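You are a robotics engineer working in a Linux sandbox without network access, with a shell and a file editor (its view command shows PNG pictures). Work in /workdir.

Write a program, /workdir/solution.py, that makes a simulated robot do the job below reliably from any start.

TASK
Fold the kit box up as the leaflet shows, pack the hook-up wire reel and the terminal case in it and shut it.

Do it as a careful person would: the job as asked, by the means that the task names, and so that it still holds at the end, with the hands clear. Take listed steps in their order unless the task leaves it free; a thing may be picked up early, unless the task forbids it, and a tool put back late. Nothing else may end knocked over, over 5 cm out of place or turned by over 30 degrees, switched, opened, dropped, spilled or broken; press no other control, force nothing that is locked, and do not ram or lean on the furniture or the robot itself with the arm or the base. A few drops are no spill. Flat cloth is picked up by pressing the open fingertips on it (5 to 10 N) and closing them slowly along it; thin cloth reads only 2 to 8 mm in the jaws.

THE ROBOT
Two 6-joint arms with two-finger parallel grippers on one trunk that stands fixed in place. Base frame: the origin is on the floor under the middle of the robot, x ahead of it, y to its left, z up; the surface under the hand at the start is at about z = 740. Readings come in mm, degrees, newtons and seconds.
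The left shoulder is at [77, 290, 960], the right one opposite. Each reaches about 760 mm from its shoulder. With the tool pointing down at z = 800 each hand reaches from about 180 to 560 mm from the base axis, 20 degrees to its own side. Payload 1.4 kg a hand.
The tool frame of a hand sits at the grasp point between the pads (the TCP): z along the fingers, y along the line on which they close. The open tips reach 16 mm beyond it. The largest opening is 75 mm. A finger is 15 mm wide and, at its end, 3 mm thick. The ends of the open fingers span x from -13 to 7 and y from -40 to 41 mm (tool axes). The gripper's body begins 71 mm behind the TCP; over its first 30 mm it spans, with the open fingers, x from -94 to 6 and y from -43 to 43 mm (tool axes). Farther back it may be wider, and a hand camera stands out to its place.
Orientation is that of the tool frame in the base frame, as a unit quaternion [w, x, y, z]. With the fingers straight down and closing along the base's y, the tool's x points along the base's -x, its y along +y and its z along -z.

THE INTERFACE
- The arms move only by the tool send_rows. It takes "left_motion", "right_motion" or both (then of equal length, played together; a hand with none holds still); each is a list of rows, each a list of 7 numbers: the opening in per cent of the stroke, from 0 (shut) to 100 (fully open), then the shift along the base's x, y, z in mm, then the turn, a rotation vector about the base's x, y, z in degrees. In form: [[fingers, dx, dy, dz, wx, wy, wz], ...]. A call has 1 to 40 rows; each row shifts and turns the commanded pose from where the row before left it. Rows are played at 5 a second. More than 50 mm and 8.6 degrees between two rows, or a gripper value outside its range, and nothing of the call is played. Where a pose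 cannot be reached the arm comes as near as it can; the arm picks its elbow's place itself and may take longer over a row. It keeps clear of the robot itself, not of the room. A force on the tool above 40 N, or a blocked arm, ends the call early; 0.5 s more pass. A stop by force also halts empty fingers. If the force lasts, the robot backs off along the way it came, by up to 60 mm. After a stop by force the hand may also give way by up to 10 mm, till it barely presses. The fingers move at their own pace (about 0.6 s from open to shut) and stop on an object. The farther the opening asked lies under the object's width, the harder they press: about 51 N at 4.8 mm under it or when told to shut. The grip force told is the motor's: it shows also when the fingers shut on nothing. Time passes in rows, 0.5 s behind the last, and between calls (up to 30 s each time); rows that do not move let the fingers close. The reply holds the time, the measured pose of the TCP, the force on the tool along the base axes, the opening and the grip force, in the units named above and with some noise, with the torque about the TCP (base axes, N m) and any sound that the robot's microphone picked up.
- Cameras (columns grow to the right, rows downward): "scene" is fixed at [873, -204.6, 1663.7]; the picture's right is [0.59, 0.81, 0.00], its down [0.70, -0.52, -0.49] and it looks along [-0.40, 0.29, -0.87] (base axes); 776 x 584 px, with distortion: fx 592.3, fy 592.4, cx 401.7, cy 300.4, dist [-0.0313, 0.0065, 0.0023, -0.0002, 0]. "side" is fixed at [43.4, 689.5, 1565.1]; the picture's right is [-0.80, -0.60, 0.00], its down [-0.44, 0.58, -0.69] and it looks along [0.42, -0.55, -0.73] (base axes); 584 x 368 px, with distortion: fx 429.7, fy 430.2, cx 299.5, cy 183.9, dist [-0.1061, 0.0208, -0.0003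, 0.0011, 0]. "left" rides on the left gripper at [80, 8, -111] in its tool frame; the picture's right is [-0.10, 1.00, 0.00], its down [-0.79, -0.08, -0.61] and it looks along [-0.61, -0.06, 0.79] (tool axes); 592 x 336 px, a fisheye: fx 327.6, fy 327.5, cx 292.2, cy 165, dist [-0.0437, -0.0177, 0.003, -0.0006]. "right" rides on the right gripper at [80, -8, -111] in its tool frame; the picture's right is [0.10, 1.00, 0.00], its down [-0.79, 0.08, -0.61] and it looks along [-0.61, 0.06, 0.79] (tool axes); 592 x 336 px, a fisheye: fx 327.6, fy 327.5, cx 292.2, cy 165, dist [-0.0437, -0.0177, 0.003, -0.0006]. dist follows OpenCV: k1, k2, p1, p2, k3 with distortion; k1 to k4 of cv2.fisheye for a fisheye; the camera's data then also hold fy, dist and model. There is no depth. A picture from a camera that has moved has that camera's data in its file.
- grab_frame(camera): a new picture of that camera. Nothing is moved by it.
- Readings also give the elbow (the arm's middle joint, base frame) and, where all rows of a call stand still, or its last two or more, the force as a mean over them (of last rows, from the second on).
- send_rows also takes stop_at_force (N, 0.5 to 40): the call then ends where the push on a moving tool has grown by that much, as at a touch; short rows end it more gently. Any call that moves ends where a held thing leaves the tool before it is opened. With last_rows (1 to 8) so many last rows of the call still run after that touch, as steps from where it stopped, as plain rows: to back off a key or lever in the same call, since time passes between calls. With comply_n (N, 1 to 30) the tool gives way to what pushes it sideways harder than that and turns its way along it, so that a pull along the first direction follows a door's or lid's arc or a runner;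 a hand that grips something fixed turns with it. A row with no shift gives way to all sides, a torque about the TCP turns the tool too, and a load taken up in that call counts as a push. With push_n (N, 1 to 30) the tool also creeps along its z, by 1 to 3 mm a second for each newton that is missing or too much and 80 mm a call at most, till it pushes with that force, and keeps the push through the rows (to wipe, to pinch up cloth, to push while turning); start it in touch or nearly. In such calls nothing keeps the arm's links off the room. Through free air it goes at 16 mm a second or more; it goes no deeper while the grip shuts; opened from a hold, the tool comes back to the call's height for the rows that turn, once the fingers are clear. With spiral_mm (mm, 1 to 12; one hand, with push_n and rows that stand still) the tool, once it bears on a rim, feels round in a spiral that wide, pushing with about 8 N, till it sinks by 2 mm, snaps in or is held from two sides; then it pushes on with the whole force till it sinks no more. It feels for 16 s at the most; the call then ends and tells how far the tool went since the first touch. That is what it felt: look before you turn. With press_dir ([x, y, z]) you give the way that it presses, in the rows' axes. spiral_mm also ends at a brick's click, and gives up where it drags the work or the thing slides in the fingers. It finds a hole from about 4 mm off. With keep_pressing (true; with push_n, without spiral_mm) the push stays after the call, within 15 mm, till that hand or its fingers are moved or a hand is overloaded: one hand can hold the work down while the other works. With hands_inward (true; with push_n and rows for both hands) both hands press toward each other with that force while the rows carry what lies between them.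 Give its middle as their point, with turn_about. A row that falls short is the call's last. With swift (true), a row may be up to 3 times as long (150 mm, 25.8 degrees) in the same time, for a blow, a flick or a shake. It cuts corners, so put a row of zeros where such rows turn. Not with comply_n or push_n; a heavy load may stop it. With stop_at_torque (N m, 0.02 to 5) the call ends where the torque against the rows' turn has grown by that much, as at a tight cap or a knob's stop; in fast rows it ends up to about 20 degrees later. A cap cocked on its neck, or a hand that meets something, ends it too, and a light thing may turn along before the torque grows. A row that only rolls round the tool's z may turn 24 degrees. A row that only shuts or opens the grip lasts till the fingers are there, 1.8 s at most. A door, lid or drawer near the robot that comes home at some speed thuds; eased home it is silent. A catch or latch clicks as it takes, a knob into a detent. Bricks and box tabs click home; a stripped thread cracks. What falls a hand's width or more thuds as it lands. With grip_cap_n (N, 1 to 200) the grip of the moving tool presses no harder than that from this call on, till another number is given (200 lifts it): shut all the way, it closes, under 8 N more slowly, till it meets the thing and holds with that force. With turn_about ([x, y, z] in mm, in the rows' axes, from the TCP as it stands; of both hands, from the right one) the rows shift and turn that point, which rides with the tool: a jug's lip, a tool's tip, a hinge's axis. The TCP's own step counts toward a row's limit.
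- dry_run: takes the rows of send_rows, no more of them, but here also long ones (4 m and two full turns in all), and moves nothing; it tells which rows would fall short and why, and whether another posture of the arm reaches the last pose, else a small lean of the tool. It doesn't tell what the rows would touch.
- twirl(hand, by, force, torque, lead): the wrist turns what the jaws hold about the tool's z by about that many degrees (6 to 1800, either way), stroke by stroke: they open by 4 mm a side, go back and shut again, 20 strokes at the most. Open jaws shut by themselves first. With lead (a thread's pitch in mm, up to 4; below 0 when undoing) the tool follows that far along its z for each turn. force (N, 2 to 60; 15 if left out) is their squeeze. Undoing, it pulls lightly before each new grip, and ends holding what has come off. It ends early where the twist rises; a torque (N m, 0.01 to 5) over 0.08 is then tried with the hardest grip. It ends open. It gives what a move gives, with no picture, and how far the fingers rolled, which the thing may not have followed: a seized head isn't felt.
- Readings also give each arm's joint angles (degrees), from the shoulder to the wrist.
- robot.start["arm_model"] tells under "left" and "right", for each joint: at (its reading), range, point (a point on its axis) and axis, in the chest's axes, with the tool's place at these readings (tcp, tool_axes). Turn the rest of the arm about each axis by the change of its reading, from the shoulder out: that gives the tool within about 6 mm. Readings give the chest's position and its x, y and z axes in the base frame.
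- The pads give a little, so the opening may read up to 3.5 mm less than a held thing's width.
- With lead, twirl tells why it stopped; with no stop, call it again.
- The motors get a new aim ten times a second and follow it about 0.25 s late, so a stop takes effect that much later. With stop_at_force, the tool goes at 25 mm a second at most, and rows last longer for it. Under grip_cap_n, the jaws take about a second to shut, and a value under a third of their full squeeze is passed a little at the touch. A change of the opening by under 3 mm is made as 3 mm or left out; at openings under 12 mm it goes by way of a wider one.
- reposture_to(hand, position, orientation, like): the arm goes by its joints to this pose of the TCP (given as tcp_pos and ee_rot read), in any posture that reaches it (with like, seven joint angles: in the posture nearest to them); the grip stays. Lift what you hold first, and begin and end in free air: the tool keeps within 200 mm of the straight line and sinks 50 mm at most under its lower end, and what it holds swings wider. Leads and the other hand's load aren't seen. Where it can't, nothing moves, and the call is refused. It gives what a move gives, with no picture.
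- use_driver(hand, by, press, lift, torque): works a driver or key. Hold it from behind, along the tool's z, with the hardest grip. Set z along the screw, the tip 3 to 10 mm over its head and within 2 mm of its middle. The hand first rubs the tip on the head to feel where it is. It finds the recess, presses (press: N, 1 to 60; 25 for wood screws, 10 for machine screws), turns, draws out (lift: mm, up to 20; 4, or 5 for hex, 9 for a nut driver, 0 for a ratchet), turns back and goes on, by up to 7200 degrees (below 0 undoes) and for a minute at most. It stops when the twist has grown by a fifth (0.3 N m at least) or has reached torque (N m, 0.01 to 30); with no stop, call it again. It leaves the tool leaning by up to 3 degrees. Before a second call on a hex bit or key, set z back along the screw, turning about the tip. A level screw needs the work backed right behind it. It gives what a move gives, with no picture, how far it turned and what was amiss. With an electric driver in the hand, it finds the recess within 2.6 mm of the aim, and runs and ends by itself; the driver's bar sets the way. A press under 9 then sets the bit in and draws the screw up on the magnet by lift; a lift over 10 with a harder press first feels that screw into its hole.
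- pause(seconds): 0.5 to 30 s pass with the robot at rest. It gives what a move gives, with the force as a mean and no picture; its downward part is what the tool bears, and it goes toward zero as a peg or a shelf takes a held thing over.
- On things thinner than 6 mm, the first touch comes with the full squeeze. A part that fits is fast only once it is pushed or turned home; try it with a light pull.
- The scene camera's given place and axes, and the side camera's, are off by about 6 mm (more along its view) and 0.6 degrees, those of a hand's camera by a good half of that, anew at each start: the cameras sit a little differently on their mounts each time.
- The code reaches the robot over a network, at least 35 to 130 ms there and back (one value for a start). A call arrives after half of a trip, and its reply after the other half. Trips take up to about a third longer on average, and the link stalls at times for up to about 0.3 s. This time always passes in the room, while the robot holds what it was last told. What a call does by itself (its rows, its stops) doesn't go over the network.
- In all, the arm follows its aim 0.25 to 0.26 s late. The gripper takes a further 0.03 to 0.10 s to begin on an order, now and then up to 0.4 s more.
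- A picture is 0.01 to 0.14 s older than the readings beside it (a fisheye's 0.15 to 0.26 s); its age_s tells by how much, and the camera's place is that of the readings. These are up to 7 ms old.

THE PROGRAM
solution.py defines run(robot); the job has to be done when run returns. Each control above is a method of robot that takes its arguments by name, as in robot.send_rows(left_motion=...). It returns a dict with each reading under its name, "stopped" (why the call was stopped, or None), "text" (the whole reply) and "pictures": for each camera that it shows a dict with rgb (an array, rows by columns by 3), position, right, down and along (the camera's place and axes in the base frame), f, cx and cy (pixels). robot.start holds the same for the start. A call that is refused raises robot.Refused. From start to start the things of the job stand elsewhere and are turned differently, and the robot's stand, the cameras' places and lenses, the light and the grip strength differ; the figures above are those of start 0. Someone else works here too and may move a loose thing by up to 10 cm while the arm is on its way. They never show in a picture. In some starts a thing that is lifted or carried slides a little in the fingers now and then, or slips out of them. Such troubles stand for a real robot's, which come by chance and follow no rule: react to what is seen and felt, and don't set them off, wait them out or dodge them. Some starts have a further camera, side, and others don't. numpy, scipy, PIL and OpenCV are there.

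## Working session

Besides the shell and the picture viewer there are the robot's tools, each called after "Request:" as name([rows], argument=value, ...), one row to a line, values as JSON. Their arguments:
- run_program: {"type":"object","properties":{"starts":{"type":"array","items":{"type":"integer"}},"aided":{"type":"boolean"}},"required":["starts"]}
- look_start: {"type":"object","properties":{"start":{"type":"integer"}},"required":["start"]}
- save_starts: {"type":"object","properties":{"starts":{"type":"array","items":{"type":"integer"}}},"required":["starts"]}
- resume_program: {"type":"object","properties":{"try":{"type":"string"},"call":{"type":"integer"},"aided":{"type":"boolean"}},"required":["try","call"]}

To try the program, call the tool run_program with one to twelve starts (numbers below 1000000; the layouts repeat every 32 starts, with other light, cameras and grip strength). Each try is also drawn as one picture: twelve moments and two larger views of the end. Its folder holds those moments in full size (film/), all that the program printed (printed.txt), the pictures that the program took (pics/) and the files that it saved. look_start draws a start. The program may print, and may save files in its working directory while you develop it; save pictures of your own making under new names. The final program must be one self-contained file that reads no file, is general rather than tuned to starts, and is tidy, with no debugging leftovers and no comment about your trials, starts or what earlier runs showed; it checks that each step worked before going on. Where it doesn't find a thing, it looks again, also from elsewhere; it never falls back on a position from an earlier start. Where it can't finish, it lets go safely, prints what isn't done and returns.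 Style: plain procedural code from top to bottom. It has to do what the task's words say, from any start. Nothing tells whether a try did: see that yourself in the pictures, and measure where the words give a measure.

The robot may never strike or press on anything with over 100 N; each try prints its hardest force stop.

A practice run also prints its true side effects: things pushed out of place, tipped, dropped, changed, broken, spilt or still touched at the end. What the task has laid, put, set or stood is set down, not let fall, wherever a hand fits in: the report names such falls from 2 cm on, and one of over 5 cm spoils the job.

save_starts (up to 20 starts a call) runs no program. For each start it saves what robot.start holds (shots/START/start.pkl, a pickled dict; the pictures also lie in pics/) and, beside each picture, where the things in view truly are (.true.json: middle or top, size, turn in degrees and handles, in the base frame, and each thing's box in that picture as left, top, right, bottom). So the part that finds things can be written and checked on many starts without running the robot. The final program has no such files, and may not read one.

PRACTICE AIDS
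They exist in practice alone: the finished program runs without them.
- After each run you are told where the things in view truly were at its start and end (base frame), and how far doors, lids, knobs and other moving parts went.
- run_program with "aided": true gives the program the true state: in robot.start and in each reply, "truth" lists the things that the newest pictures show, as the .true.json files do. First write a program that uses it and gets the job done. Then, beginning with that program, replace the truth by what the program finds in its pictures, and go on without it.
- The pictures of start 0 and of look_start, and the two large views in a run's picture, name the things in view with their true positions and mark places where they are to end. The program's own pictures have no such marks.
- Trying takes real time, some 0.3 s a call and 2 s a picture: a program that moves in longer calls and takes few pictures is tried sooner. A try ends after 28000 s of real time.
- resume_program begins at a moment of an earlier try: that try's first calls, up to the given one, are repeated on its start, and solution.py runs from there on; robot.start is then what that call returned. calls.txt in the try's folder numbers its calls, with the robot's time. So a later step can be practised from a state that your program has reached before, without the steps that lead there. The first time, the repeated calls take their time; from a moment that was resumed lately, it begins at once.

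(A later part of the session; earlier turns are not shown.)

```bash
cd /workdir; sed -n 1,420p task.py
```

```text
from core import *

REEL, CASE = "hook-up wire reel", "terminal case"


def part(side, name):
    return f"{NAME[side]} {name}"


def lean(out=0, back=0, roll=0):
    """Tool axes for the left hand: its top leans out to its own side and back toward the robot,
    and its body is rolled toward the other hand."""
    return rx(-out) @ ry(-back) @ rz(-roll) @ DOWN


def corner_drop(R, width=0):
    """How far the lowest corner of the fingertips lies under their middle."""
    return 5.5 * abs(R[2, 0]) + (width / 2 + 3) * abs(R[2, 1])


def park(h):
    return way(vec(280, 300, 930), DOWN, 75, side=h, frame=ROOM)


def raised(h, mm):
    p, R, width, _ = here(h)
    return p + [0, 0, mm], R, width, np.zeros(6)


def lift_off(h):
    move({h: [raised(h, 0), raised(h, 90)]})
    resync(h)


def check(holds, trouble):
    if not holds:
        raise Setback(trouble)


def check_pinch(h):
    check(1 < width_of(h) < 5, f"the {NAME[h]} hand has no hold of the card")


def withdraw():
    """Sets down what the hands hold, lets go, and takes them up and clear."""
    paths = {}
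    for h in NAME:
        (p, R), width, idle = true_pose(h, read_joints(h)), S.arm[h].width, np.zeros(6)
        holds = width_of(h) > width + 1
        p, free = p - [0, 0, S.aloft * holds], min(75, width_of(h) + 22) if holds else width
        out = p + 45 * np.maximum(-R[:, 2], [-1, -1, 0.3])
        paths[h] = [(p, R, width, idle), *[(p, R, free, idle)] * 4, (out, R, free, idle), (vec(*out[:2], max(out[2], 900)), R, free, idle)]
    S.aloft = 0
    move(paths, speed=12)
    for h in NAME:
        resync(h)
    move({h: [park(h)] for h in NAME}, spin=8)


def bench(x, rightmost=-75):
    """The box's place at a distance x: as near the middle as the clutter on the table leaves room for box and hands."""
    ys = np.arange(rightmost, 31, 5)
    u, v = S.clutter[:, 0] - x, S.clutter[:, 1] - ys[:, None]
    in_the_way = (u < 300) & (v > -290) & (v < np.interp(u, [140, 160, 250, 270], [180, 140, 140, 100]))
    return vec(x, ys[np.argmin(in_the_way.sum(1) + abs(ys + 15) / 10)], 0)


# ---------------------------------------------------------------- looking round

LOOKOUTS = ((280, 300, 930), (260, 130, 980)), ((370, 400, 950), (400, 130, 980))


def look_round(spots):
    """Pictures of the table from both hands."""
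    cams = []
    for spot in spots:
        move({h: [way(vec(*spot), DOWN, 75, side=h, frame=ROOM)] for h in NAME}, speed=35, spin=8, rest=1)
        cams += [picture(h) for h in NAME]
    return cams


def view_box(unsure=()):
    """Looks at the whole box with both hands."""
    frame = vec(*np.clip(S.x[BOX][:2], (385, -50), (450, 30)), TABLE), np.eye(3)
    move({h: [way(vec(-95, 115, 175), lean(out=10, back=25), 75, side=h, frame=frame)] for h in NAME}, spin=8, rest=1)
    doubt_box(6, 3)
    for h in NAME:
        resync(h)
    nearer = RIGHT if unsure and "right" in unsure[0] else LEFT
    look(nearer, WIDE, unsure)
    look(-nearer, WIDE)


def find_blank():
    S.x[BOX] = 420, 0, 0
    doubt_box(100, 30)
    for spots in LOOKOUTS:
        pose, score = max((search(cam, box_marks(), S.x[BOX], (180, 270, 60), (18, 18, 7.5)) for cam in look_round(spots)),
                          key=lambda found: found[1])
        if score > 0.4:
            S.x[BOX] = pose
            look(LEFT, WIDE)
            look(RIGHT, WIDE)
            return
    raise GiveUp("the blank isn't to be seen")


def survey():
    """Sees the blank from several sides with each hand, to learn where the hands really are."""
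    frame = vec(*np.clip(S.x[BOX][:2], (380, -25), (410, 0)), TABLE), np.eye(3)
    for h in NAME:
        move({-h: [park(-h)], h: [way(vec(0, 0, 150), lean(back=10), 75, side=h, frame=frame)]}, speed=35, rest=1)
        find_fingertips(look(h, WIDE))
        for p, R in (((-30, 40, 90), lean(20, 0, 80)), ((20, 0, 70), lean(8, 25, -20)), ((-40, 0, 70), lean(25, 10, 30))):
            move({h: [way(vec(*p), R, 75, side=h, frame=frame)]}, speed=35, spin=8, rest=1)
            find_fingertips(look(h))
    move({h: [park(h)] for h in NAME}, speed=35)


# ---------------------------------------------------------------- the reel and the case

def ring(radius):
    around = np.arange(0, 360, 20)
    return np.c_[radius * cos(around), radius * sin(around), np.full(len(around), 18)]


def frame_of(u, v):
    points = grid((-u, u, u / 2), (-v, v, v / 3), (18, 18, 1))
    return points[(abs(points[:, 0]) > u - 1) | (abs(points[:, 1]) > v - 1)]


MARKS = {REEL: [(ring(22.5), "white", 1), (ring(29.5), "white", -1), (ring(22.5), "red", -2)],
         CASE: [(frame_of(13.5, 22.5), "white", 0.5), (frame_of(18, 27), "red", 0.5), (frame_of(18, 27), "white", -0.3)]}
THICKNESS = {REEL: 52, CASE: 40}


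def seek_item(name, cams, middle, span):
    """Where an item lies (x, y, turn), or None."""
    pose, score = max((search(cam, MARKS[name], vec(*middle[:2], 0), (*span, 90 * (name == CASE)), (4, 4, 12)) for cam in cams),
                      key=lambda found: found[1])
    return vec(*pose[:2], (pose[2] + 90) % 180 - 90) if score > 0.5 else None


def find_items(names=(REEL, CASE)):
    """Looks round for items, and gives the pictures."""
    cams = []
    for spots in LOOKOUTS:
        cams += look_round(spots)
        S.item.update({name: seek_item(name, cams, (390, 0), (180, 520)) for name in names})
        if all(S.item[name] is not None for name in names):
            return cams
    raise GiveUp(f"the {' or the '.join(names)} isn't to be seen")


def map_table():
    """Finds the items, and notes the other spots of the table that no picture shows as free."""
    spots = grid((450, 760, 10), (-380, 220, 10), (TABLE, TABLE, 1))
    free = np.max([seen_at(cam, cam["table"] + cam["card"], spots[None])[0] for cam in find_items()], 0) > 0.4
    for pose in S.item.values():
        free |= np.linalg.norm(spots[:, :2] - pose[:2], axis=1) < 60
    S.clutter = spots[~free]
    note(f"{S.item} clutter {len(S.clutter)} bench {bench(345)} {bench(448)}")


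def over_item(h, pose, width, height, down=0):
    """A waypoint with the jaws across an item's short side."""
    return way(vec(0, 0, 5.5 + height), lean(out=12, roll=90), width, (0, 0, -down), side=h, frame=(vec(*pose[:2], TABLE), rz(pose[2])))


def handy(h, pose, free):
    """An item's pose with the turn that suits the wrist: any turn if that is free, else its own or the opposite one."""
    bearing = np.arctan2(h * pose[1] - 290, pose[0] - 77) / RAD
    return vec(*pose[:2], h * (max(0, bearing + 35) if free else (h * pose[2] - bearing + 15) % 180 + bearing - 15))


def pick(h, name):
    """Goes down on an item step by step, following it if it moves; takes it and lifts it a little."""
    pose, S.item[name] = S.item[name], None
    move({-h: [park(-h)], h: [over_item(h, handy(h, pose, True), 75, 120)]}, speed=35, spin=8, rest=1)
    heights = [120, 65, 30, 0]
    for _ in range(8):
        seen = seek_item(name, [picture(h)], pose, (120, 120))
        check(seen is not None, f"the {name} isn't where it was")
        if np.linalg.norm((seen - pose)[:2]) < 0.15 * heights[0] + 2:
            heights.pop(0)
        pose = handy(h, seen, name == REEL)
        note(f"{name} {pose} {heights}")
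        move({h: [over_item(h, pose, 75, heights[0])]}, speed=25 if heights[0] else 8, spin=8, rest=1)
        if not heights[0]:
            break
    move({h: [over_item(h, pose, THICKNESS[name] - 12, heights[0])]}, rest=4)
    check_held(h, name)
    move({h: [over_item(h, pose, THICKNESS[name] - 12, 15)]}, speed=10, carrying=True)


def check_held(h, name):
    check(abs(width_of(h) - THICKNESS[name] + 2) < 5, f"the {name} isn't in the hand")


def put(h, name, pose, floor, height):
    """Carries the held item at a height to a pose, and sets it down."""
    grip, S.aloft = THICKNESS[name] - 12, height - floor
    move({h: [raised(h, height - 15), over_item(h, pose, grip, height)]}, spin=8, carrying=True)
    check_held(h, name)
    S.aloft = 0
    move({h: [over_item(h, pose, grip, floor + 10)]}, speed=12, carrying=True)
    move({h: [over_item(h, pose, grip, floor), over_item(h, pose, grip, floor, 2)]}, speed=4, rest=1, carrying=True)
    move({h: [over_item(h, pose, THICKNESS[name] + 16, floor, 1)]}, rest=2)
    move({h: [over_item(h, pose, THICKNESS[name] + 16, 40), over_item(h, pose, 75, 110)]}, speed=18, rest=1)
    S.item[name] = seek_item(name, [picture(h)], pose, (60, 60))
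    check(S.item[name] is not None, f"the {name} isn't where it was put")


def hand_for(name):
    if S.item[name] is None:
        find_items([name])
    return LEFT if S.item[name][1] > S.x[BOX][1] else RIGHT


def clear_item(name):
    """Moves an item out of the way of the blank and the hands."""
    h = hand_for(name)
    aside = max(h * bench(345)[1], h * bench(448)[1], h * S.x[BOX][1] - 15) + 235
    if h * S.item[name][1] < aside - 10 or S.item[name][0] > 345:
        pick(h, name)
        put(h, name, handy(h, vec(300, h * (aside + 15)), True), 0, 30)
        move({h: [park(h)]}, speed=35, spin=8)


def in_box(name):
    return rz(-S.x[BOX][2])[:2, :2] @ (S.item[name] - S.x[BOX])[:2]


def packed(name):
    """Whether an item lies in the box, clear of where the wings and the flap come down."""
    return np.all(abs(in_box(name) - [5, 0]) < [28, 43])


def pack(name, other):
    h = hand_for(name)
    if not packed(name):
        half = -np.sign(in_box(other)[1]) if packed(other) else h
        pick(h, name)
        origin, B = box_frame()
        put(h, name, vec(*(origin + B @ vec(0, 31 * half, 0))[:2], S.x[BOX][2]), 3, 64)
        note(f"packed {in_box(name)}")
    check(packed(name), f"the {name} doesn't lie in its place")


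# ---------------------------------------------------------------- the tray

def centre_blank():
    """Slides the blank under two fingertips to where both hands reach all of it."""
    def finger(h, spot, height, force=(0, 0, 0)):
        away = spot - S.arm[h].points[0]
        R = turn(unit([away[1], -away[0], 0]) * np.interp(np.linalg.norm(away[:2]), [300, 500], [8, 26])) @ DOWN
        return way(spot + [0, 0, height + corner_drop(R)], R, 0, force, frame=ROOM)

    for _ in range(16):
        (origin, B), off = box_frame(), bench(345) - S.x[BOX]
        if np.linalg.norm(off[:2]) < 7 and abs(off[2]) < 4:
            return
        grips = {h: vec(np.clip(385 - origin[0], -35, 30), 85 * h, 3) for h in NAME}
        spots = {h: origin + B @ g for h, g in grips.items()}
        off *= min(1, 35 / max(np.linalg.norm([*off[:2], 0] + (rz(off[2]) - np.eye(3)) @ B @ g) for g in grips.values()))
        shifts = {h: [*off[:2], 0] + (rz(off[2]) - np.eye(3)) @ B @ g for h, g in grips.items()}
        ends = {h: spots[h] + shifts[h] * (1.25 + 8 / (np.linalg.norm(shifts[h]) + 2)) for h in NAME}
        pull = {h: 3.5 * shifts[h] / (np.linalg.norm(shifts[h]) + 2) - [0, 0, 6] for h in NAME}
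        move({h: [finger(h, spots[h], 60), finger(h, spots[h], 10)] for h in NAME})
        move({h: [finger(h, spots[h], 0), finger(h, spots[h], 0, pull[h]), finger(h, ends[h], 0, pull[h]),
                  finger(h, ends[h], 0)] for h in NAME}, speed=6)
        move({h: [finger(h, ends[h], 90)] for h in NAME}, rest=1)
        S.x[BOX] += off
        doubt_box(8, 3)
        look(LEFT, WIDE)
        look(RIGHT)
    raise Setback("the blank doesn't slide into reach")


def press_base(h, force, spot=(3, 16)):
    """Holds the base down with the shut fingertips."""
    R = lean(out=28, back=10)
    spot = vec(*spot, 3 + corner_drop(R))
    move({h: [way(spot + [0, 0, 80], R, 0, side=h), way(spot + [0, 0, 10], R, 0, side=h)]})
    move({h: [way(spot, R, 0, side=h), way(spot, R, 0, (0, 0, -force), side=h)]}, speed=5)


def set_after(angle):
    """The angle that a crease springs back to from a fold this far."""
    return 0.55 * (angle - 10)


def on_side(angle, r):
    """A point on the left side's outer face, and the directions along it and across it."""
    radial, normal = vec(0, cos(angle), sin(angle)), vec(0, -sin(angle), cos(angle))
    return vec(0, 81.5, 1.5) + r * radial - 1.5 * normal, radial, normal


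def prise_side(h):
    """Lifts a flat side by the friction of one pad on its edge, till its crease takes a set."""
    R, start = lean(out=8), max(0, fold(part(h, "side")))
    low = on_side(start, 48)[0][2]

    def pad(angle, push=0, lift=0, gap=0, height=0):
        point, radial, normal = on_side(angle, 48)
        return way(point + [0, gap, height - low], R, 55, lift * normal - push * radial, 1, side=h)

    move({h: [pad(start, gap=7, height=60), pad(start, gap=7, height=14)]}, rest=1)
    look(h)
    move({h: [pad(start, gap=7, height=4), pad(start, 0, -5, gap=7)]}, speed=4, ramp=2.5, rest=1)
    low -= np.clip(lag(h)[2], -4, 2)
    move({h: [pad(start, 0, -2, gap=7), pad(start, 2, -2), pad(start, 4.5, -2)]}, speed=3, ramp=1.5, rest=2)
    note(f"in {low:.1f}", h)
    move({h: [pad(start, 4.5, -8), pad(start, 11.5, -6), pad(start, 11.5)]}, ramp=2.5, rest=1)
    note("seated", h)
    reached = start / 0.55 + 10
    for stages in ([(start + 7, 2), (start + 14, 4)], [(start + 21, 6)], [(start + 28, 6)], [(38, 5)]):
        if h * lag(h)[1] < -15:
            break
        move({h: [pad(angle, 11.5, lift) for angle, lift in stages]}, speed=5, rest=1)
        note(f"prise {stages[-1]}", h)
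        if h * lag(h)[1] > -15:
            reached = max(reached, stages[-1][0] + lag(h)[2] / (48 * RAD))
    probe("prised")
    back = set_after(reached)
    move({h: [pad((back + reached) / 2, 3.8), pad(back + 3, gap=12, height=3)]}, speed=5)
    expect(part(h, "side"), back, 3)
    move({h: [pad(back, gap=12, height=30)]}, rest=1)
    look(h, WIDE)


def bend_side(h, goal, hold=0):
    """Bends a side that stands clear of the table over to an angle, suiting the push to how far the finger trails."""
    R, start = lean(out=25), fold(part(h, "side"))
    depth = min(16, (on_side(start, 48)[0][2] - 3.5) / cos(25))

    def pad(angle, force, push=0, gap=0, height=0):
        point, radial, normal = on_side(angle, 48)
        point = point - depth * (vec(0, sin(25), cos(25)) if angle < 65 else radial)
        force *= np.interp(angle, [55, 70], [1 - depth / 48, 1])
        return way(point + [0, gap, height], R, 35, force * normal - radial * np.interp(angle, [10, 30, 60], [push, push / 2, 0]), 1, side=h)

    move({h: [pad(start, 0, gap=12, height=12)]}, speed=12)
    move({h: [pad(start, 0, gap=12), pad(start, 0), pad(start, 0, 4.5)]}, speed=4, ramp=2, rest=1)
    note("under", h)
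    angle, force, yields = start, 162 / (48 - depth), max(0, start) / 0.55 + 10
    for end in [a for a in (100, 125) if start + 10 < a < goal] + [goal]:
        arc = np.linspace(angle, end, int((end - angle) / 10) + 2)[1:]
        move({h: [pad(a, force * min(1, (a - start) / (yields - start)), 4.5) for a in arc]}, speed=7, rest=1)
        trail = -lag(h) @ box_frame()[1].T @ unit(here(h)[3][:3])
        note(f"swing {end:.0f} force {force:.1f} trail {trail:.1f}", h)
        check(abs(trail) < 15, "the finger has lost the side")
        angle, force = end, max(0.3, force + 0.1 * trail)
    if hold:
        move({h: [pad(goal, hold)]}, ramp=2)
        S.robot.pause(seconds=7)
    probe("over")
    back = set_after(goal) * (1.16 if hold else 1)
    move({h: [pad(a, 180 / (48 - depth) * (a - back) / (goal - back)) for a in np.linspace(goal, back, 5)[1:]] + [pad(back - 8, 0, gap=12)]}, speed=12)
    expect(part(h, "side"), back, 5)


def view_side(h):
    move({h: [raised(h, 30), way(vec(0, 110, 90), lean(out=35, roll=80), 75, side=h)]}, spin=8, rest=1)
    doubt_box(2, 1)
    look(h, WIDE)


def fold_side(h):
    name = part(h, "side")
    S.unsure = [name]
    move({h: [way(vec(0, 130, 110), lean(out=8), 40, side=h)]})
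    press_base(-h, 18)
    for _ in range(4):
        if fold(name) < 9.5:
            prise_side(h)
    check(fold(name) >= 9.5, f"the {name} doesn't come off the table")
    if fold(name) < 22:
        bend_side(h, 60)
        look(h, WIDE)
    bend_side(h, 142, hold=11)
    for ear in ("front ear", "back ear"):
        expect(part(h, ear), -8, 3)
    view_side(h)
    lift_off(-h)
    check(fold(name) > 81, f"the {name} doesn't stay up")


def bulge(R, normal, rise):
    """How far the shut fingers stand out from their tips' middle toward a wall that reaches up by rise."""
    corners = np.array([[x, y, 0] for x in (-5.5, 5.5) for y in (-3, 3)]) @ R.T
    edges = np.array([[-0.76, 0, -1], [-0.76, 0, -1], [0, -0.28, -1], [0, 0.28, -1]]) @ R.T
    return (np.r_[corners, corners + edges * (rise - corners[:, 2:]) / edges[:, 2:]] @ normal).max()


def push_ear(h, end, name):
    """Swings the ear at the front (end=-1) or back (end=1) of a side inward.

    The finger begins low on the ear, where it doesn't tip the side over."""
    start = fold(name)

    def tip(angle, force, gap=0, height=0):
        R = lean(out=np.interp(angle, [40, 130], [30, 10]), back=np.interp(angle, [20, 80], [12, 33] if end < 0 else [15, 0]),
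                 roll=15 * (end > 0))
        radial, normal = vec(end * cos(angle), -sin(angle), 0), vec(-end * sin(angle), -cos(angle), 0)
        z = np.interp(angle, [0, 30, 70, 100], [9, 15, 26, 29] if end < 0 else [9, 13, 19, 22])
        point = vec(63.3 * end, 82, z + height) + 45 * radial - (1.5 + bulge(R, normal, 45 - z) + gap) * normal
        return way(point, R, 0, force * (normal + radial * np.interp(angle, [90, 120], [0, 0.6])), side=h)

    move({h: [tip(start, 0, 15, 60), tip(start, 0, 15, 10), tip(start, 0, 10)]}, speed=15, spin=8)
    move({h: [tip(a, 2 if a < 30 else 1.2) for a in (10, 25, 40, 50, 65, 75, 90, 100, 110, 120, 130, 140, 147 - 3 * end) if a > start]}, speed=7, rest=1)
    S.robot.pause(seconds=6)
    probe("held")
    move({h: [tip(a, 0) for a in (125, 103, 86)] + [tip(86, 0, 6, 50)]}, speed=12)
    expect(name, 88, 5)


def right_side(h):
    """Stands a side upright again that its ears have drawn outward."""
    R = lean(out=30, back=12)
```

```bash
cd /workdir; sed -n 421,900p task.py; cat dev.py; cat solution.py
```

```text
    move({h: [way(vec(-15, 110, 80), R, 0, side=h), way(vec(-15, 110, 36), R, 0, side=h)]}, speed=15, spin=8)
    move({h: [way(vec(-15, 85, 36), R, 0, (0, -2.5, 0), side=h)]}, speed=7, rest=1)
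    move({h: [way(vec(-15, 105, 40), R, 0, side=h)]}, speed=10)


def fold_ear(h, end):
    name = part(h, "front ear" if end < 0 else "back ear")
    S.unsure = [name]
    move({h: [way(vec(0, 130, 110), lean(out=27), 0, side=h)]})
    press_base(-h, 14)
    push_ear(h, end, name)
    right_side(h)
    view_side(h)
    lift_off(-h)
    check(fold(name) > 80, f"the {name} doesn't stay in")


def shift_tray(x, rightmost=-75):
    """Takes the tray by one side and sets it down at a distance x."""
    h, out, to = RIGHT, 90 - fold("right side"), bench(x, rightmost)

    def jaws(width, height=0):
        return way(vec(0, 81.5 + (20 + height) * sin(out), 20 + height), lean(out=out, back=10), width, side=h)

    move({-h: [park(-h)], h: [jaws(26, 100)]}, spin=8)
    move({h: [jaws(26, 50)]}, rest=1)
    look(h)
    move({h: [jaws(26)]}, speed=10)
    move({h: [jaws(0)]}, rest=4)
    check_pinch(h)
    lifted = jaws(0, 3)
    S.x[BOX] = to
    move({h: [lifted, jaws(0, 3), jaws(0)]}, speed=8, rest=1, carrying=True)
    move({h: [jaws(26), jaws(26), jaws(26, 10), jaws(26, 100)]}, rest=1)
    doubt_box(3, 2)
    look(h, WIDE)
    check(np.all(abs(S.x[BOX] - to) < [15, 15, 7]), "the tray isn't in its place")


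def tip_tray():
    """Tips the tray forward by one side, so that the table starts the front wall's fold."""
    h, out, S.unsure = RIGHT, 90 - fold("right side"), ["front wall"]
    grip, crease = vec(-42, 81.5 + 14 * sin(out), 14), vec(-66.6, 81.5, 1.5)

    def tipped(angle, width=0, force=0, torque=0, height=0):
        Q = ry(-angle)
        lever, F = Q @ (grip - crease), vec(0, 0, -force)
        return way(crease + lever + [0, height * sin(out), height], Q @ ry(12) @ lean(out=out), width, F,
                   torque=np.cross(-lever / 1000, F) - [0, torque, 0], side=h)

    move({-h: [park(-h)], h: [tipped(0, 26, height=110)]}, spin=8)
    move({h: [tipped(0, 26, height=50)]}, rest=1)
    look(h)
    move({h: [tipped(0, 26)]}, speed=10)
    move({h: [tipped(0)]}, rest=4)
    check_pinch(h)
    move({h: [tipped(0, 0, 10)] + [tipped(a, 0, 10, 0.3) for a in (10, 18, 25, 38, 45)]}, spin=4, rest=1)
    probe("tipped")
    check_pinch(h)
    move({h: [tipped(a, 0, 3) for a in np.linspace(45, 0, 7)] + [tipped(0, height=3)]}, spin=5)
    S.x[BOX] = bench(448)
    move({h: [tipped(0, height=3), tipped(0)]}, speed=6, rest=1)
    move({h: [tipped(0, 26), tipped(0, 26), tipped(0, 26, height=10), way(vec(-50, 70, 120), lean(out=15, back=10), 75, side=h)]}, rest=1)
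    expect("front wall", 20, 2)
    doubt_box(4, 2)
    look(h, WIDE)
    check(fold("front wall") > 12, "the front wall doesn't stand off the table")


ACROSS = lean(out=27, roll=90)


def on_inner(wall, top, inner, r):
    """A point on the inner wall's outer face, and the direction into that face."""
    slopes = np.cumsum([wall, top, inner])
    normal = vec(sin(slopes[2]), 0, cos(slopes[2]))
    return vec(-66.6 - cos(slopes) @ [48, 6.9, r], 22, 1.5 + sin(slopes) @ [48, 6.9, r]) - 1.5 * normal, normal


def roll_front():
    """Raises the front wall, rolls its top over the ears and squeezes the inner wall against it."""
    h, S.unsure = LEFT, ["front wall", "wall top", "inner wall"]
    start = [fold(name) for name in S.unsure]

    def tip(wall, top, inner, force, width=52, gap=0, height=0):
        slope = wall + top + inner
        tilt = np.interp(slope, [20, 60, 170, 240], [14, 22, 18, 3])
        point, normal = on_inner(wall, top, inner, 30)
        if slope < 85:
            point = on_inner(wall, top, inner, 44.5)[0] + 14.5 * vec(sin(tilt - 17), 0, -cos(tilt - 17))
        radial = vec(-normal[2], 0, normal[0])
        point = point + [-np.interp(slope, [160, 200], [3, 0]) - gap, 0, height + 2 * (slope > 130)]
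        return way(point, ry(-tilt) @ ACROSS, width, force * (normal - radial * np.interp(slope, [20, 65], [1.1, 0])), 1, side=h)

    def jaws(width, z=14, down=0):
        return way(vec(-68.5 + max(width, 11) / 2, 22, z), lean(out=20, roll=90), width, (0, 0, -down), side=h)

    move({h: [way(vec(-120, 60, 120), ACROSS, 14, side=h)]}, spin=8)
    press_base(-h, 19, (13, 24))
    move({h: [tip(*start, 0, 14, gap=8, height=60), tip(*start, 0, 14, gap=8)]}, speed=15)
    for stages in ([(*start, 0, 14), (30, 4, 4, 1.3, 14), (45, 8, 8, 2.3, 14), (60, 8, 8, 2.3, 14), (75, 8, 8, 2.4, 14), (88, 8, 8, 2.7, 26)],
                   [(90, 15, 10, 4.2, 38), (90, 35, 12, 4.2)], [(90, 52, 15, 4.2, 52, 3), (90, 68, 19, 4.2, 52, 3)]):
        move({h: [tip(*np.maximum(stage[:3], start), *stage[3:]) for stage in stages]}, speed=5, rest=1)
        probe(str(stages[-1]))
    for back in (0, 12, -2, 18, 0, 18, 0):
        move({h: [tip(90, 88, 18, 5, gap=back)]}, speed=4, rest=1)
        probe(f"back {back}")
        if lag(h)[2] < 6:
            break
    move({h: [tip(90, 93, 30, 4.5, 48), tip(90, 93, 50, 4.5, 40)]}, speed=5, rest=1)
    probe("down")
    lift_off(-h)
    move({-h: [park(-h)]})
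    move({h: [jaws(38, 24, 2), jaws(36, 14, 2)]}, speed=4, spin=4, rest=1)
    probe("deep")
    move({h: [jaws(24, down=2), jaws(16, down=2), jaws(0)]}, speed=2, rest=4)
    move({h: [jaws(0)]}, rest=4, grip_cap_n=18)
    probe("squeezed")
    doubled = 6 < width_of(h) < 14
    move({h: [jaws(0, down=28 * doubled)]}, rest=3)
    probe("down")
    move({h: [jaws(0, 10)]}, rest=2, grip_cap_n=200)
    move({h: [jaws(30, 10)]}, rest=2)
    move({h: [jaws(30, 110)]}, rest=1)
    resync(h)
    check(doubled, "the inner wall hasn't come down inside")
    for name, angle in (("front wall", 90), ("wall top", 77), ("inner wall", 103), ("left side", 89), ("right side", 89),
                        ("left front ear", 90), ("right front ear", 90)):
        expect(name, angle, 3)
    doubt_box(6, 3)
    look(h, WIDE)


def lock_front():
    """Rolls the front wall and presses its top till both tabs of the inner wall have clicked into their slots."""
    h, S.clicks = LEFT, 0

    def tip(v, z, down=0):
        return way(vec(-61, v, z), lean(out=12, roll=90), 0, (0, 0, -down), side=h)

    roll_front()
    for v in (0, -40, 40):
        move({h: [tip(v, 110), tip(v, 65)]}, spin=8)
        move({h: [tip(v, 53), tip(v, 52, 20)]}, speed=4, rest=3)
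        probe("pressed")
        move({h: [tip(v, 52), tip(v, 110)]}, rest=1)
        doubt_box(6, 3)
        if S.clicks >= 2:
            break
        look(h, WIDE)
    check(S.clicks >= 2, "the tabs haven't clicked home")
    for name in S.unsure:
        expect(name, 90, 1)
    view_box()


# ---------------------------------------------------------------- the lid

WALL, LID = 50, 46


def on_lid(h, name, spot, R, wall, lid, tab, width, force=(0, 0, 0), bend=0, tilt=0, off=0, finger=0):
    """A waypoint that rides on the lid, a wing or the flap; spot is given on the flat blank's left half, R for the upright lid."""
    k, angles = PARTS.index(name), np.zeros(len(PARTS))
    angles[[k, PARTS.index("back wall"), PARTS.index("lid")]] = tab, wall, lid
    Rs, ts = panel_frames(angles)
    R = Rs[k] @ ry(90) @ R
    return way(ts[k] + Rs[k] @ spot - off * R[:, 2], R, width, force, finger, bend * Rs[k] @ CREASE_AXIS[k] - [0, tilt, 0], side=h)


def on_wing(h, wall, lid, wing, width, **load):
    return on_lid(h, "left lid wing", vec(198, 102, 0), lean(out=44, roll=90), wall, lid, wing, width, **load)


def over_edge(h, v, depth, spare, force=(0, 0, 0), wall=WALL, lid=LID):
    """The jaws over the lid's side edge: one fingertip by depth in front of the lid, the other by spare behind it."""
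    return on_lid(h, "lid", vec(186.5, v, depth), lean(out=68, roll=90), wall, lid, 0, depth + spare, force, finger=-1)


def clamp(h, force=(0, 0, 0), **angles):
    return over_edge(h, *S.clamp[h], force, **angles)


def shut_on_lid(h, depth=0, spare=0):
    """Shuts the jaws on the lid, and notes where they have got hold so that the hands don't pull against each other."""
    S.clamp[h] = [48, depth, spare]
    move({h: [clamp(h)]}, speed=5, rest=4)
    S.clamp[h][0] += h * (lag(h) - lag(-h))[1]
    move({h: [clamp(h)]})


def raise_back():
    """One hand lifts the tray by a side; the other reaches under the lid, swings it up and keeps hold of a wing."""
    h = RIGHT

    def holder(width, height=0, down=0):
        return way(vec(-28, 81.5, 24 + height), lean(back=20), width, (0, 0, -down), side=-h)

    def hook(wall, push, off=0, height=0):
        slope = wall + 3 * push
        R = rz(np.interp(slope, [0, 45, 90], [30, 20, 0])) @ lean(out=np.interp(slope, [0, 45, 90], [120, 85, 45]), roll=90)
        p, *rest = on_lid(h, "left lid wing", vec(200, 117, -1.5), R, wall, 3 * push, 2 * push, 45, push * vec(-sin(slope), 0, cos(slope)),
                          off=off - 18, finger=1)
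        return (p + [0, 0, height], *rest)

    move({h: [park(h)], -h: [holder(26, 100)]}, spin=8)
    move({-h: [holder(26, 45)]}, rest=1)
    look(-h)
    move({-h: [holder(26)]}, speed=10)
    move({-h: [holder(0)]}, rest=4)
    check_pinch(-h)
    lifted = holder(0, 15)
    S.x[BOX], S.aloft, S.unsure = bench(375, -55), 45, ["back wall"]
    move({-h: [lifted, holder(0, 48)]}, speed=10, rest=1, carrying=True)
    probe("lifted")
    move({h: [hook(0, 0, off=40, height=110), hook(0, 0, off=40, height=40)]}, spin=8)
    move({h: [hook(0, 0, off=35, height=18), hook(0, 0, off=10, height=26), hook(0, 0, height=36)]}, speed=10, rest=1)
    probe("under")
    move({h: [hook(5, 1.5, height=26), hook(14, 2.6)], -h: [holder(0, 26), holder(0)]}, speed=6)
    S.aloft = 0
    move({-h: [holder(0, down=10)]}, rest=1)
    move({h: [hook(wall, 2) for wall in (31, 38, 45, 56, 63, 70, 76, 83, 90)]}, speed=12, rest=1)
    probe("up")
    move({h: [on_wing(h, 90, 2, 0, 10, finger=1, force=(-2, 0, 0)), on_wing(h, 90, 2, 0, 0, force=(-1, 0, -2))]}, rest=4)
    probe("pinched")
    check_pinch(h)
    move({-h: [holder(0), holder(26), holder(26), holder(26, 10), way(vec(-50, 130, 150), lean(out=15, back=15), 50, side=-h)]}, rest=1)
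    expect("back wall", 88, 3)
    expect("lid", 2, 3)
    doubt_box(3, 2)
    look(-h, WIDE)


def twist_wing(h):
    """Twists the pinched wing over as far as the fingers allow, while the other hand holds the lid."""
    arc = np.linspace(0, 131, 10)[1:]
    move({h: [on_wing(h, WALL, LID, a, 0, force=(1, 0, 0), bend=0.16) for a in arc], -h: [clamp(-h, (-1, 0, 0))] * len(arc)}, rest=1)
    probe("twisted")
    S.robot.pause(seconds=6)
    move({h: [on_wing(h, WALL, LID, a, 0) for a in (115, 96, 78)], -h: [clamp(-h)] * 3})
    move({h: [on_wing(h, WALL, LID, 78, 24, off=off) for off in (0, 0, 45)]}, speed=15)


def squeeze_wing(h):
    """Sweeps the wing into the jaws and squeezes it toward the lid, so far that it will spring back to a right angle."""
    move({h: [over_edge(h, 130, 30, 14), over_edge(h, 100, 31, 14)]}, spin=8, rest=1)
    probe("regrip")
    stages = (87, 31, 0.5, 0), (78, 31, 2, 0), (66, 30, 2.5, 1), (54, 29, 2.5, 1.5)
    move({h: [over_edge(h, v, depth, 14, (back, -push, 0)) for v, depth, push, back in stages],
          -h: [clamp(-h, (-back, -push, 0)) for _, _, push, back in stages]}, speed=5, rest=1)
    probe("swept")
    move({h: [over_edge(h, 50, 20, 1.5, (0, -1, 0)), over_edge(h, 48, 16, 1.5)], -h: [clamp(-h, (0, -push, 0)) for push in (1, 0)]}, speed=5)
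    shut_on_lid(h, 12, 1.5)
    probe(f"squeezed {S.clamp} {S.reply[NAME[h] + '_gripper_force']}")
    check(width_of(h) < 17 and S.reply[NAME[h] + "_gripper_force"] > 1, "the wing hasn't gone into the jaws")


def fold_wings():
    h = LEFT
    move({h: [way(vec(40, 190, 190), lean(out=38, roll=90), 50), on_wing(h, 88, 2, 0, 50, off=55)]}, spin=8)
    move({h: [on_wing(h, 88, 2, 0, 50)]}, speed=12)
    move({h: [on_wing(h, 88, 2, 0, 0)]}, rest=4)
    probe("both")
    check_pinch(h)
    move({h: [on_wing(h, wall, lid, 0, 0, force=(0.3, 0, -3.5), tilt=0.1) for wall, lid in ((80, 15), (70, 35), (64, 55), (58, 76))] for h in NAME},
         speed=10, spin=5, rest=1)
    probe("creased")
    S.robot.pause(seconds=6)
    move({h: [on_wing(h, WALL, lid, 0, 0) for lid in (60, LID)] for h in NAME}, speed=10, spin=5, rest=1)
    move({RIGHT: [on_wing(RIGHT, WALL, LID, 0, 30)] * 3 + [over_edge(RIGHT, 48, 15, 15)]}, speed=12, rest=1)
    S.clamp = {}
    shut_on_lid(RIGHT)
    probe("rest")
    check_pinch(RIGHT)
    twist_wing(LEFT)
    squeeze_wing(LEFT)
    move({RIGHT: [over_edge(RIGHT, 48, 15, 15)] * 3 + [on_wing(RIGHT, WALL, LID, 0, 30)]}, speed=12, rest=1)
    move({RIGHT: [on_wing(RIGHT, WALL, LID, 0, 0)]}, rest=4)
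    check_pinch(RIGHT)
    twist_wing(RIGHT)
    squeeze_wing(RIGHT)


def unclamp(h):
    move({h: [over_edge(h, *stage) for stage in ((S.clamp[h][0], 18, 5), (54, 28, 8), (70, 32, 14), (90, 32, 14), (135, 32, 14))]}, speed=10, rest=1)
    resync(h)


def fold_flap():
    """Leans the lid back and twists its flap forward; on the way back the box is set where it is to be packed and shut."""
    h = LEFT

    def flap(angle, width=0, tilt=0, **load):
        return on_lid(h, "lid flap", vec(250, 12, 0), lean(out=40, roll=90), WALL - tilt, LID, angle, width, **load)

    def swing(to, tilts, angles, torque):
        start, paths = S.x[BOX].copy(), {h: [], -h: []}
        for t in np.linspace(0, 1, 8)[1:]:
            S.x[BOX], tilt = start + (to - start) * t, np.interp(t, [0, 1], tilts)
            prop = 12 * torque * vec(sin(WALL + LID - tilt), 0, -cos(WALL + LID - tilt))
            paths[h].append(flap(np.interp(t, [0, 1], angles), 0, tilt, bend=torque, force=prop))
            paths[-h].append(clamp(-h, -prop, wall=WALL - tilt))
        move(paths, spin=5, rest=1)

    unclamp(h)
    move({h: [flap(0, 50, off=100), flap(0, 50, off=50)]}, spin=8)
    move({h: [flap(0, 50)]}, speed=12)
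    move({h: [flap(0)]}, rest=4)
    probe("flap pinched")
    check_pinch(h)
    swing(vec(320, -40, -3), (0, 42), (0, 116), 0.22)
    probe("twisted")
    S.robot.pause(seconds=6)
    swing(bench(408, -25), (42, 0), (116, 68), 0)
    move({h: [flap(68, 30, off=off) for off in (0, 0, 0, 70)]}, speed=15, rest=1)
    move({h: [flap(20, 30, off=110)]}, spin=8)
    probe("flap free")
    unclamp(-h)
    for name, angle in (("back wall", 42), ("lid", 46), ("left lid wing", 95), ("right lid wing", 95), ("lid flap", 66)):
        expect(name, angle, 6)
    view_box()


def lid_point(wall, lid, flap, along, down=0):
    """A point on the outer face of the lid or, with down, of its flap; and the direction into that face."""
    slopes = np.cumsum([wall, lid, flap])
    slope = slopes[2] if down else slopes[1]
    normal = vec(-sin(slope), 0, cos(slope))
    return vec(66.6 + cos(slopes) @ [48, along, down], 0, 1.5 + sin(slopes) @ [48, along, down]) - 1.5 * normal, normal


def bracket(wall, lid, forward=0, down=0, along=46, gap=0, aside=0):
    """The open right hand with one finger behind the back wall and the other on the lid."""
    on_top, normal = lid_point(wall, lid, 0, along)
    rear, front = vec(72.1 + 42 * cos(wall), 20, 44 * sin(wall) - 2), on_top - 4.5 * normal + [0, 1, 0]
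    y = unit(rear - front)
    z = unit([0, y[2], -y[1]])
    push, press = forward * vec(-1, -0.15, 0), down * normal
    return way((rear + front) / 2 + [gap, aside, 0], np.c_[np.cross(y, z), y, z], min(75, np.linalg.norm(rear - front)), push + press,
               torque=np.cross((rear - front) / 2000, push - press), side=RIGHT)


def lower_lid():
    """Stands the back wall up and lowers the lid half way, while the left hand keeps the box from sliding."""
    wall, lid = fold("back wall"), fold("lid")

    def backstop(push=0, gap=0, height=0):
        return way(vec(-70.5 - gap, -10, 30 + height), ry(-43) @ lean(out=15, roll=90), 0, (push, 0, 0))

    move({LEFT: [backstop(gap=16, height=70), backstop(gap=12)],
          RIGHT: [way(vec(60, 170, 130), lean(out=50), 60, side=RIGHT), bracket(wall, lid, along=37, gap=20, aside=110)]}, spin=8)
    move({LEFT: [backstop()], RIGHT: [bracket(wall, lid, along=37, gap=14)]}, speed=15, rest=1)
    for stages in ([(wall, lid, 0, 0, 37), (58, lid, 1.3, 0, 37), (72, lid, 2, 0, 40)], [(82, lid, 2.6, 0, 44), (88, lid + 2, 3, 0, 46)],
                   [(87, 56, 2, 0.9, 54)], [(85, 66, 0.5, 1.2, 56)]):
        move({RIGHT: [bracket(*stage) for stage in stages], LEFT: [backstop(stage[2] + 0.4 * stage[3]) for stage in stages]}, speed=6, rest=1)
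        probe(str(stages[-1]))
    move({LEFT: [backstop(), backstop(gap=8)], RIGHT: [bracket(85, 66, 0, 1.2, 56)] * 2}, speed=4, rest=1)
    move({LEFT: [backstop(gap=18, height=25), way(vec(-105, 4, 75), ry(-15) @ lean(out=40, roll=90), 0)]}, spin=8, rest=1)
    expect("back wall", 87, 3)
    expect("lid", 66, 6)
    expect("lid flap", fold("lid flap"), 2)
    doubt_box(3, 3)
    look(LEFT, WIDE)
    look(RIGHT)


def tuck_flap():
    """Presses the flap in behind the front wall and the lid down on it."""
    wall, lid, flap = fold("back wall"), fold("lid"), fold("lid flap")
    R, high = ry(-35) @ lean(out=30, roll=90), 157 - wall

    def press(flap, lid, force=0, gap=0):
        point, normal = lid_point(wall, lid, flap, 123, 25)
        down = np.interp(flap, [65, 95], [25, 12])
        return way(point - (3.5 + gap) * normal + [0, 8, 0], R, 0, force * vec(cos(down), -0.15, -sin(down)))

    move({LEFT: [press(flap, lid, gap=25), press(flap, lid, gap=8)]}, speed=10, spin=8, rest=1)
    for stages in ([(flap, lid, 0), (flap + 10, lid, 2)], [(90, high, 3.8)], [(104, high, 5.3)], [(104, high + 7, 5.3)]):
        move({LEFT: [press(*stage) for stage in stages],
              RIGHT: [bracket(85, angle, 0.8 * force, 1.2 + 0.3 * max(0, angle - high)) for _, angle, force in stages]}, speed=4, rest=1)
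        probe(str(stages[-1]))
    move({LEFT: [press(100, high + 7), press(100, high + 7, gap=25)], RIGHT: [bracket(87, 80, 0, 5)] * 2}, speed=6, rest=1)
    probe("off")
    move({RIGHT: [bracket(89, 88, 0, 6)]}, speed=3, spin=2, rest=2)
    probe("pressed")
    S.robot.pause(seconds=6)
    move({RIGHT: [bracket(89, 90), bracket(89, 80, gap=10)]}, rest=2)
    lift_off(RIGHT)
    for name in ("back wall", "lid", "lid flap", "left lid wing", "right lid wing", "left back ear", "right back ear"):
        expect(name, 90, 3)


def shut_lid():
    S.unsure = ["back wall", "lid"]
    view_box()
    lower_lid()
    tuck_flap()
    view_box()
    check(abs(fold("back wall") + fold("lid") - 180) < 8, "the lid doesn't stay shut")


def finish():
    move({h: [park(h)] for h in NAME}, spin=8)
    probe("end")


def attempt(tries, step, *args):
    """Carries out a step; after a setback it lets go, looks afresh and tries again."""
    S.unsure = []
    for again in range(tries):
        try:
            if again:
                withdraw()
                view_box(S.unsure)
            return step(*args)
        except Setback as trouble:
            setback(trouble)
    raise GiveUp("it went wrong too often")


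JOB = [(1, find_blank), (3, survey), (2, map_table), (4, clear_item, REEL), (4, clear_item, CASE), (3, centre_blank),
       (4, fold_side, LEFT), (4, fold_side, RIGHT), (3, fold_ear, RIGHT, 1), (3, fold_ear, LEFT, 1), (3, shift_tray, 425),
       (3, fold_ear, RIGHT, -1), (3, fold_ear, LEFT, -1), (3, tip_tray), (3, lock_front),
       (2, raise_back), (1, fold_wings), (1, fold_flap), (4, pack, REEL, CASE), (4, pack, CASE, REEL), (3, shut_lid), (1, finish)]


def setback(trouble):
    print(trouble)


def probe(tag):
    pass


def note(*a):
    pass
"""dev harness: logging, checkpoints, truth"""
import pickle,os,sys,time,traceback,copy
import numpy as np, cv2
import core
from core import *
np.set_printoptions(precision=1,suppress=True,linewidth=250)
D=SimpleNamespace(n=0,truth={},tn={},cams=[],t0=time.time())
def say(*a):
    with open('out.txt','a') as f: print(*a,file=f)
class Proxy:
    def __init__(s,r): s.r=r; s.start=r.start; s.Refused=r.Refused
    def __getattr__(s,k):
        f=getattr(s.r,k)
        def g(**kw):
            r=f(**kw); D.n+=1
            for t in r.get('truth',[]) if k=='grab_frame' else []: D.truth[t['name']]=t; D.tn[t['name']]=D.n
            if k!='grab_frame':
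                extra=[l[:260] for l in r['text'].split('\n') if not l.startswith(('time','left_','right_','chest','left joints','right joints','stops so far'))]
                if extra: say(f'[{D.n}] !!',extra)
            return r
        return g
def short(p): return ''.join(w[0] for w in p.split())
def tangles(since=0):
    return {n[8:]:t['now'] for n,t in D.truth.items() if 'now' in t and D.tn[n]>=since}
def tbox():
    b=D.truth['kit box']; return np.array([*b['centre'][:2],b['yaw']+90])
def truth(*cams,tag=''):
    n0=D.n+1
    for c in cams or ('scene',): keep(core.picture(c),tag)
    b=D.truth.get('kit box',{})
    T={short(k):v for k,v in sorted(tangles(n0).items())}; T['box']=(*b.get('centre'),b.get('yaw',0)+90,b.get('tilt'))
    say(f'      T',' '.join(f'{k}={v}' for k,v in T.items() if np.abs(np.subtract(v,D.said.get(k,0))).max()>0.7)); D.said.update({k:v for k,v in T.items() if np.abs(np.subtract(v,D.said.get(k,0))).max()>0.7})
def keep(cam,tag):
    c={k:v for k,v in cam.items() if k not in('soft','rgb','table','card','white','red')}
    D.cams.append(dict(n=D.n,tag=tag,cam=c,x=S.x.copy(),P=S.P.copy(),slack={h:a.slack.copy() for h,a in S.arm.items()},ang=tangles(D.n),truth={k:v for k,v in D.truth.items() if D.tn[k]==D.n},reply={k:v for k,v in S.reply.items() if k not in('pictures','truth','text','arm_model')}))
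def show(tag,*hs):
    o=f'[{D.n}] {tag}'; c,B=box_frame()
    for h in hs:
        p,R=true_pose(h,read_joints(h))
        o+=f' {NAME[h][0]}: tip{B.T@(p-c)} lag{lag(h)} F{B.T@np.array(S.reply[NAME[h]+"_contact_force"])} w{width_of(h)}'
    say(o)
def use_truth(box=False):
    for p,a in tangles().items(): expect(p,a,0.5)
    if box:
        for i,v in enumerate(tbox()): believe(30+i,v,0.7)
def checkpoint(name):
    st={k:v for k,v in vars(S).items() if k not in('robot','reply')}
    st['reply']={k:v for k,v in S.reply.items() if k not in('pictures','truth')}
    pickle.dump((D.n,st,D.truth,D.tn),open(f'ck_{name}.pkl','wb')); say(f'== checkpoint {name} call {D.n} t={S.reply["time"]} cpu={time.process_time():.0f}')
def job_names(job): return [f.__name__+''.join({1:'L',-1:'R'}.get(a,str(a)[-4:]) if i==0 else {1:'b',-1:'f'}.get(a,'') for i,a in enumerate(args)) for _,f,*args in job]
def run_steps(robot,job,resume=None,stop=None):
    import task
    robot=Proxy(robot); names=job_names(job); first=0
    if resume:
        run,name=resume[:2]; D.n,st,D.truth,D.tn=pickle.load(open(f'/workdir/runs/{run}/ck_{name}.pkl','rb')); vars(S).update(st); S.robot=robot
        for k,v in dict(clicks=0,aloft=0,unsure=[]).items(): vars(S).setdefault(k,v)
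        first=names.index(resume[2]) if len(resume)>2 else names.index(name)+1
    else:
        set_up(robot)
        for t in robot.start.get('truth',[]): D.truth[t['name']]=t; D.tn[t['name']]=0
    try:
        for name,step in list(zip(names,job))[first:]:
            task.attempt(*step); checkpoint(name)
            if name==stop: break
    except Exception as e:
        say("FAILED",repr(e),[f"{f.name}:{f.lineno}" for f in traceback.extract_tb(e.__traceback__)][1:])
        if isinstance(e,GiveUp):
            try: task.withdraw()
            except Setback as e: say('withdraw failed',e)
    D.said.clear(); truth('scene')
    pickle.dump((D.cams,S.arm),open('cams.pkl','wb'))
def draw(cam,eye,axes,angles,s=2):
    im=cv2.resize(cam['rgb'][...,::-1],None,fx=s,fy=s,interpolation=cv2.INTER_CUBIC)
    for p in edges_in_view(cam,eye,axes,angles).px: cv2.circle(im,tuple(np.int32((p+.5)*s*16-8)),18,(0,0,255),-1,shift=4)
    return im
def hook(task):
    """logs every look; with D.fix the true crease angles replace the seen ones"""
    def lk(h,*a,**kw):
        x0,P0=S.x.copy(),S.P.copy()
        try: cam=core.look(h,*a,**kw)
        finally: keep(D.last,'look'); D.cams[-1].update(x0=x0,P0=P0)
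        T=tangles(D.n); sd=np.sqrt(np.diag(S.P))[FOLD]
        o=' '.join(f'{short(p)}={fold(p):.0f}~{sd[k]:.0f}/{T.get(p,"?")}' for k,p in enumerate(PARTS) if sd[k]>0.6 or abs(fold(p)-T.get(p,fold(p)))>1 or np.sqrt(np.diag(P0))[FOLD][k]>2)
        say(f'[{D.n}]   look {NAME[h][0]} {len(cam["matched"])}/{len(cam["expected"])} off{share_off_box(cam):.2f} box',S.x[BOX],'err',S.x[BOX]-tbox() if D.tn.get('kit box')==D.n else '',o)
        if D.fix:
            for p,a in T.items():
                if abs(fold(p)-a)>1: expect(p,a,0.5)
        return cam
    def probe(tag): show(tag,*[h for h in NAME if S.arm[h].wrench[2]>-13 and true_pose(h,S.arm[h].q)[0][2]<920]); truth('scene',tag=tag)
    def pic(h):
        cam=core.picture(h); keep(cam,'pic'); say('      items',[(D.truth[k]['centre'],D.truth[k]['yaw']+90,D.truth[k]['tilt']) for k in (task.REEL,task.CASE) if D.tn.get(k)==D.n]); return cam
    def setback(e): say(f'[{D.n}] SETBACK',e,[f'{f.name}:{f.lineno}' for f in traceback.extract_tb(e.__traceback__)][1:]); truth('scene',tag='setback')
    task.setback=setback; task.picture=pic; task.look=lk; task.probe=probe; task.note=lambda t,*h: show('  '+t,*h)
_picture=core.picture
def _pic(h):
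    D.last=_picture(h); return D.last
core.picture=_pic
D.fix=False; D.strict=True; D.said={}
import sys; sys.path.insert(0,'/workdir')
from dev import *
import task
hook(task)
def run(robot):
    run_steps(robot,task.JOB)
```

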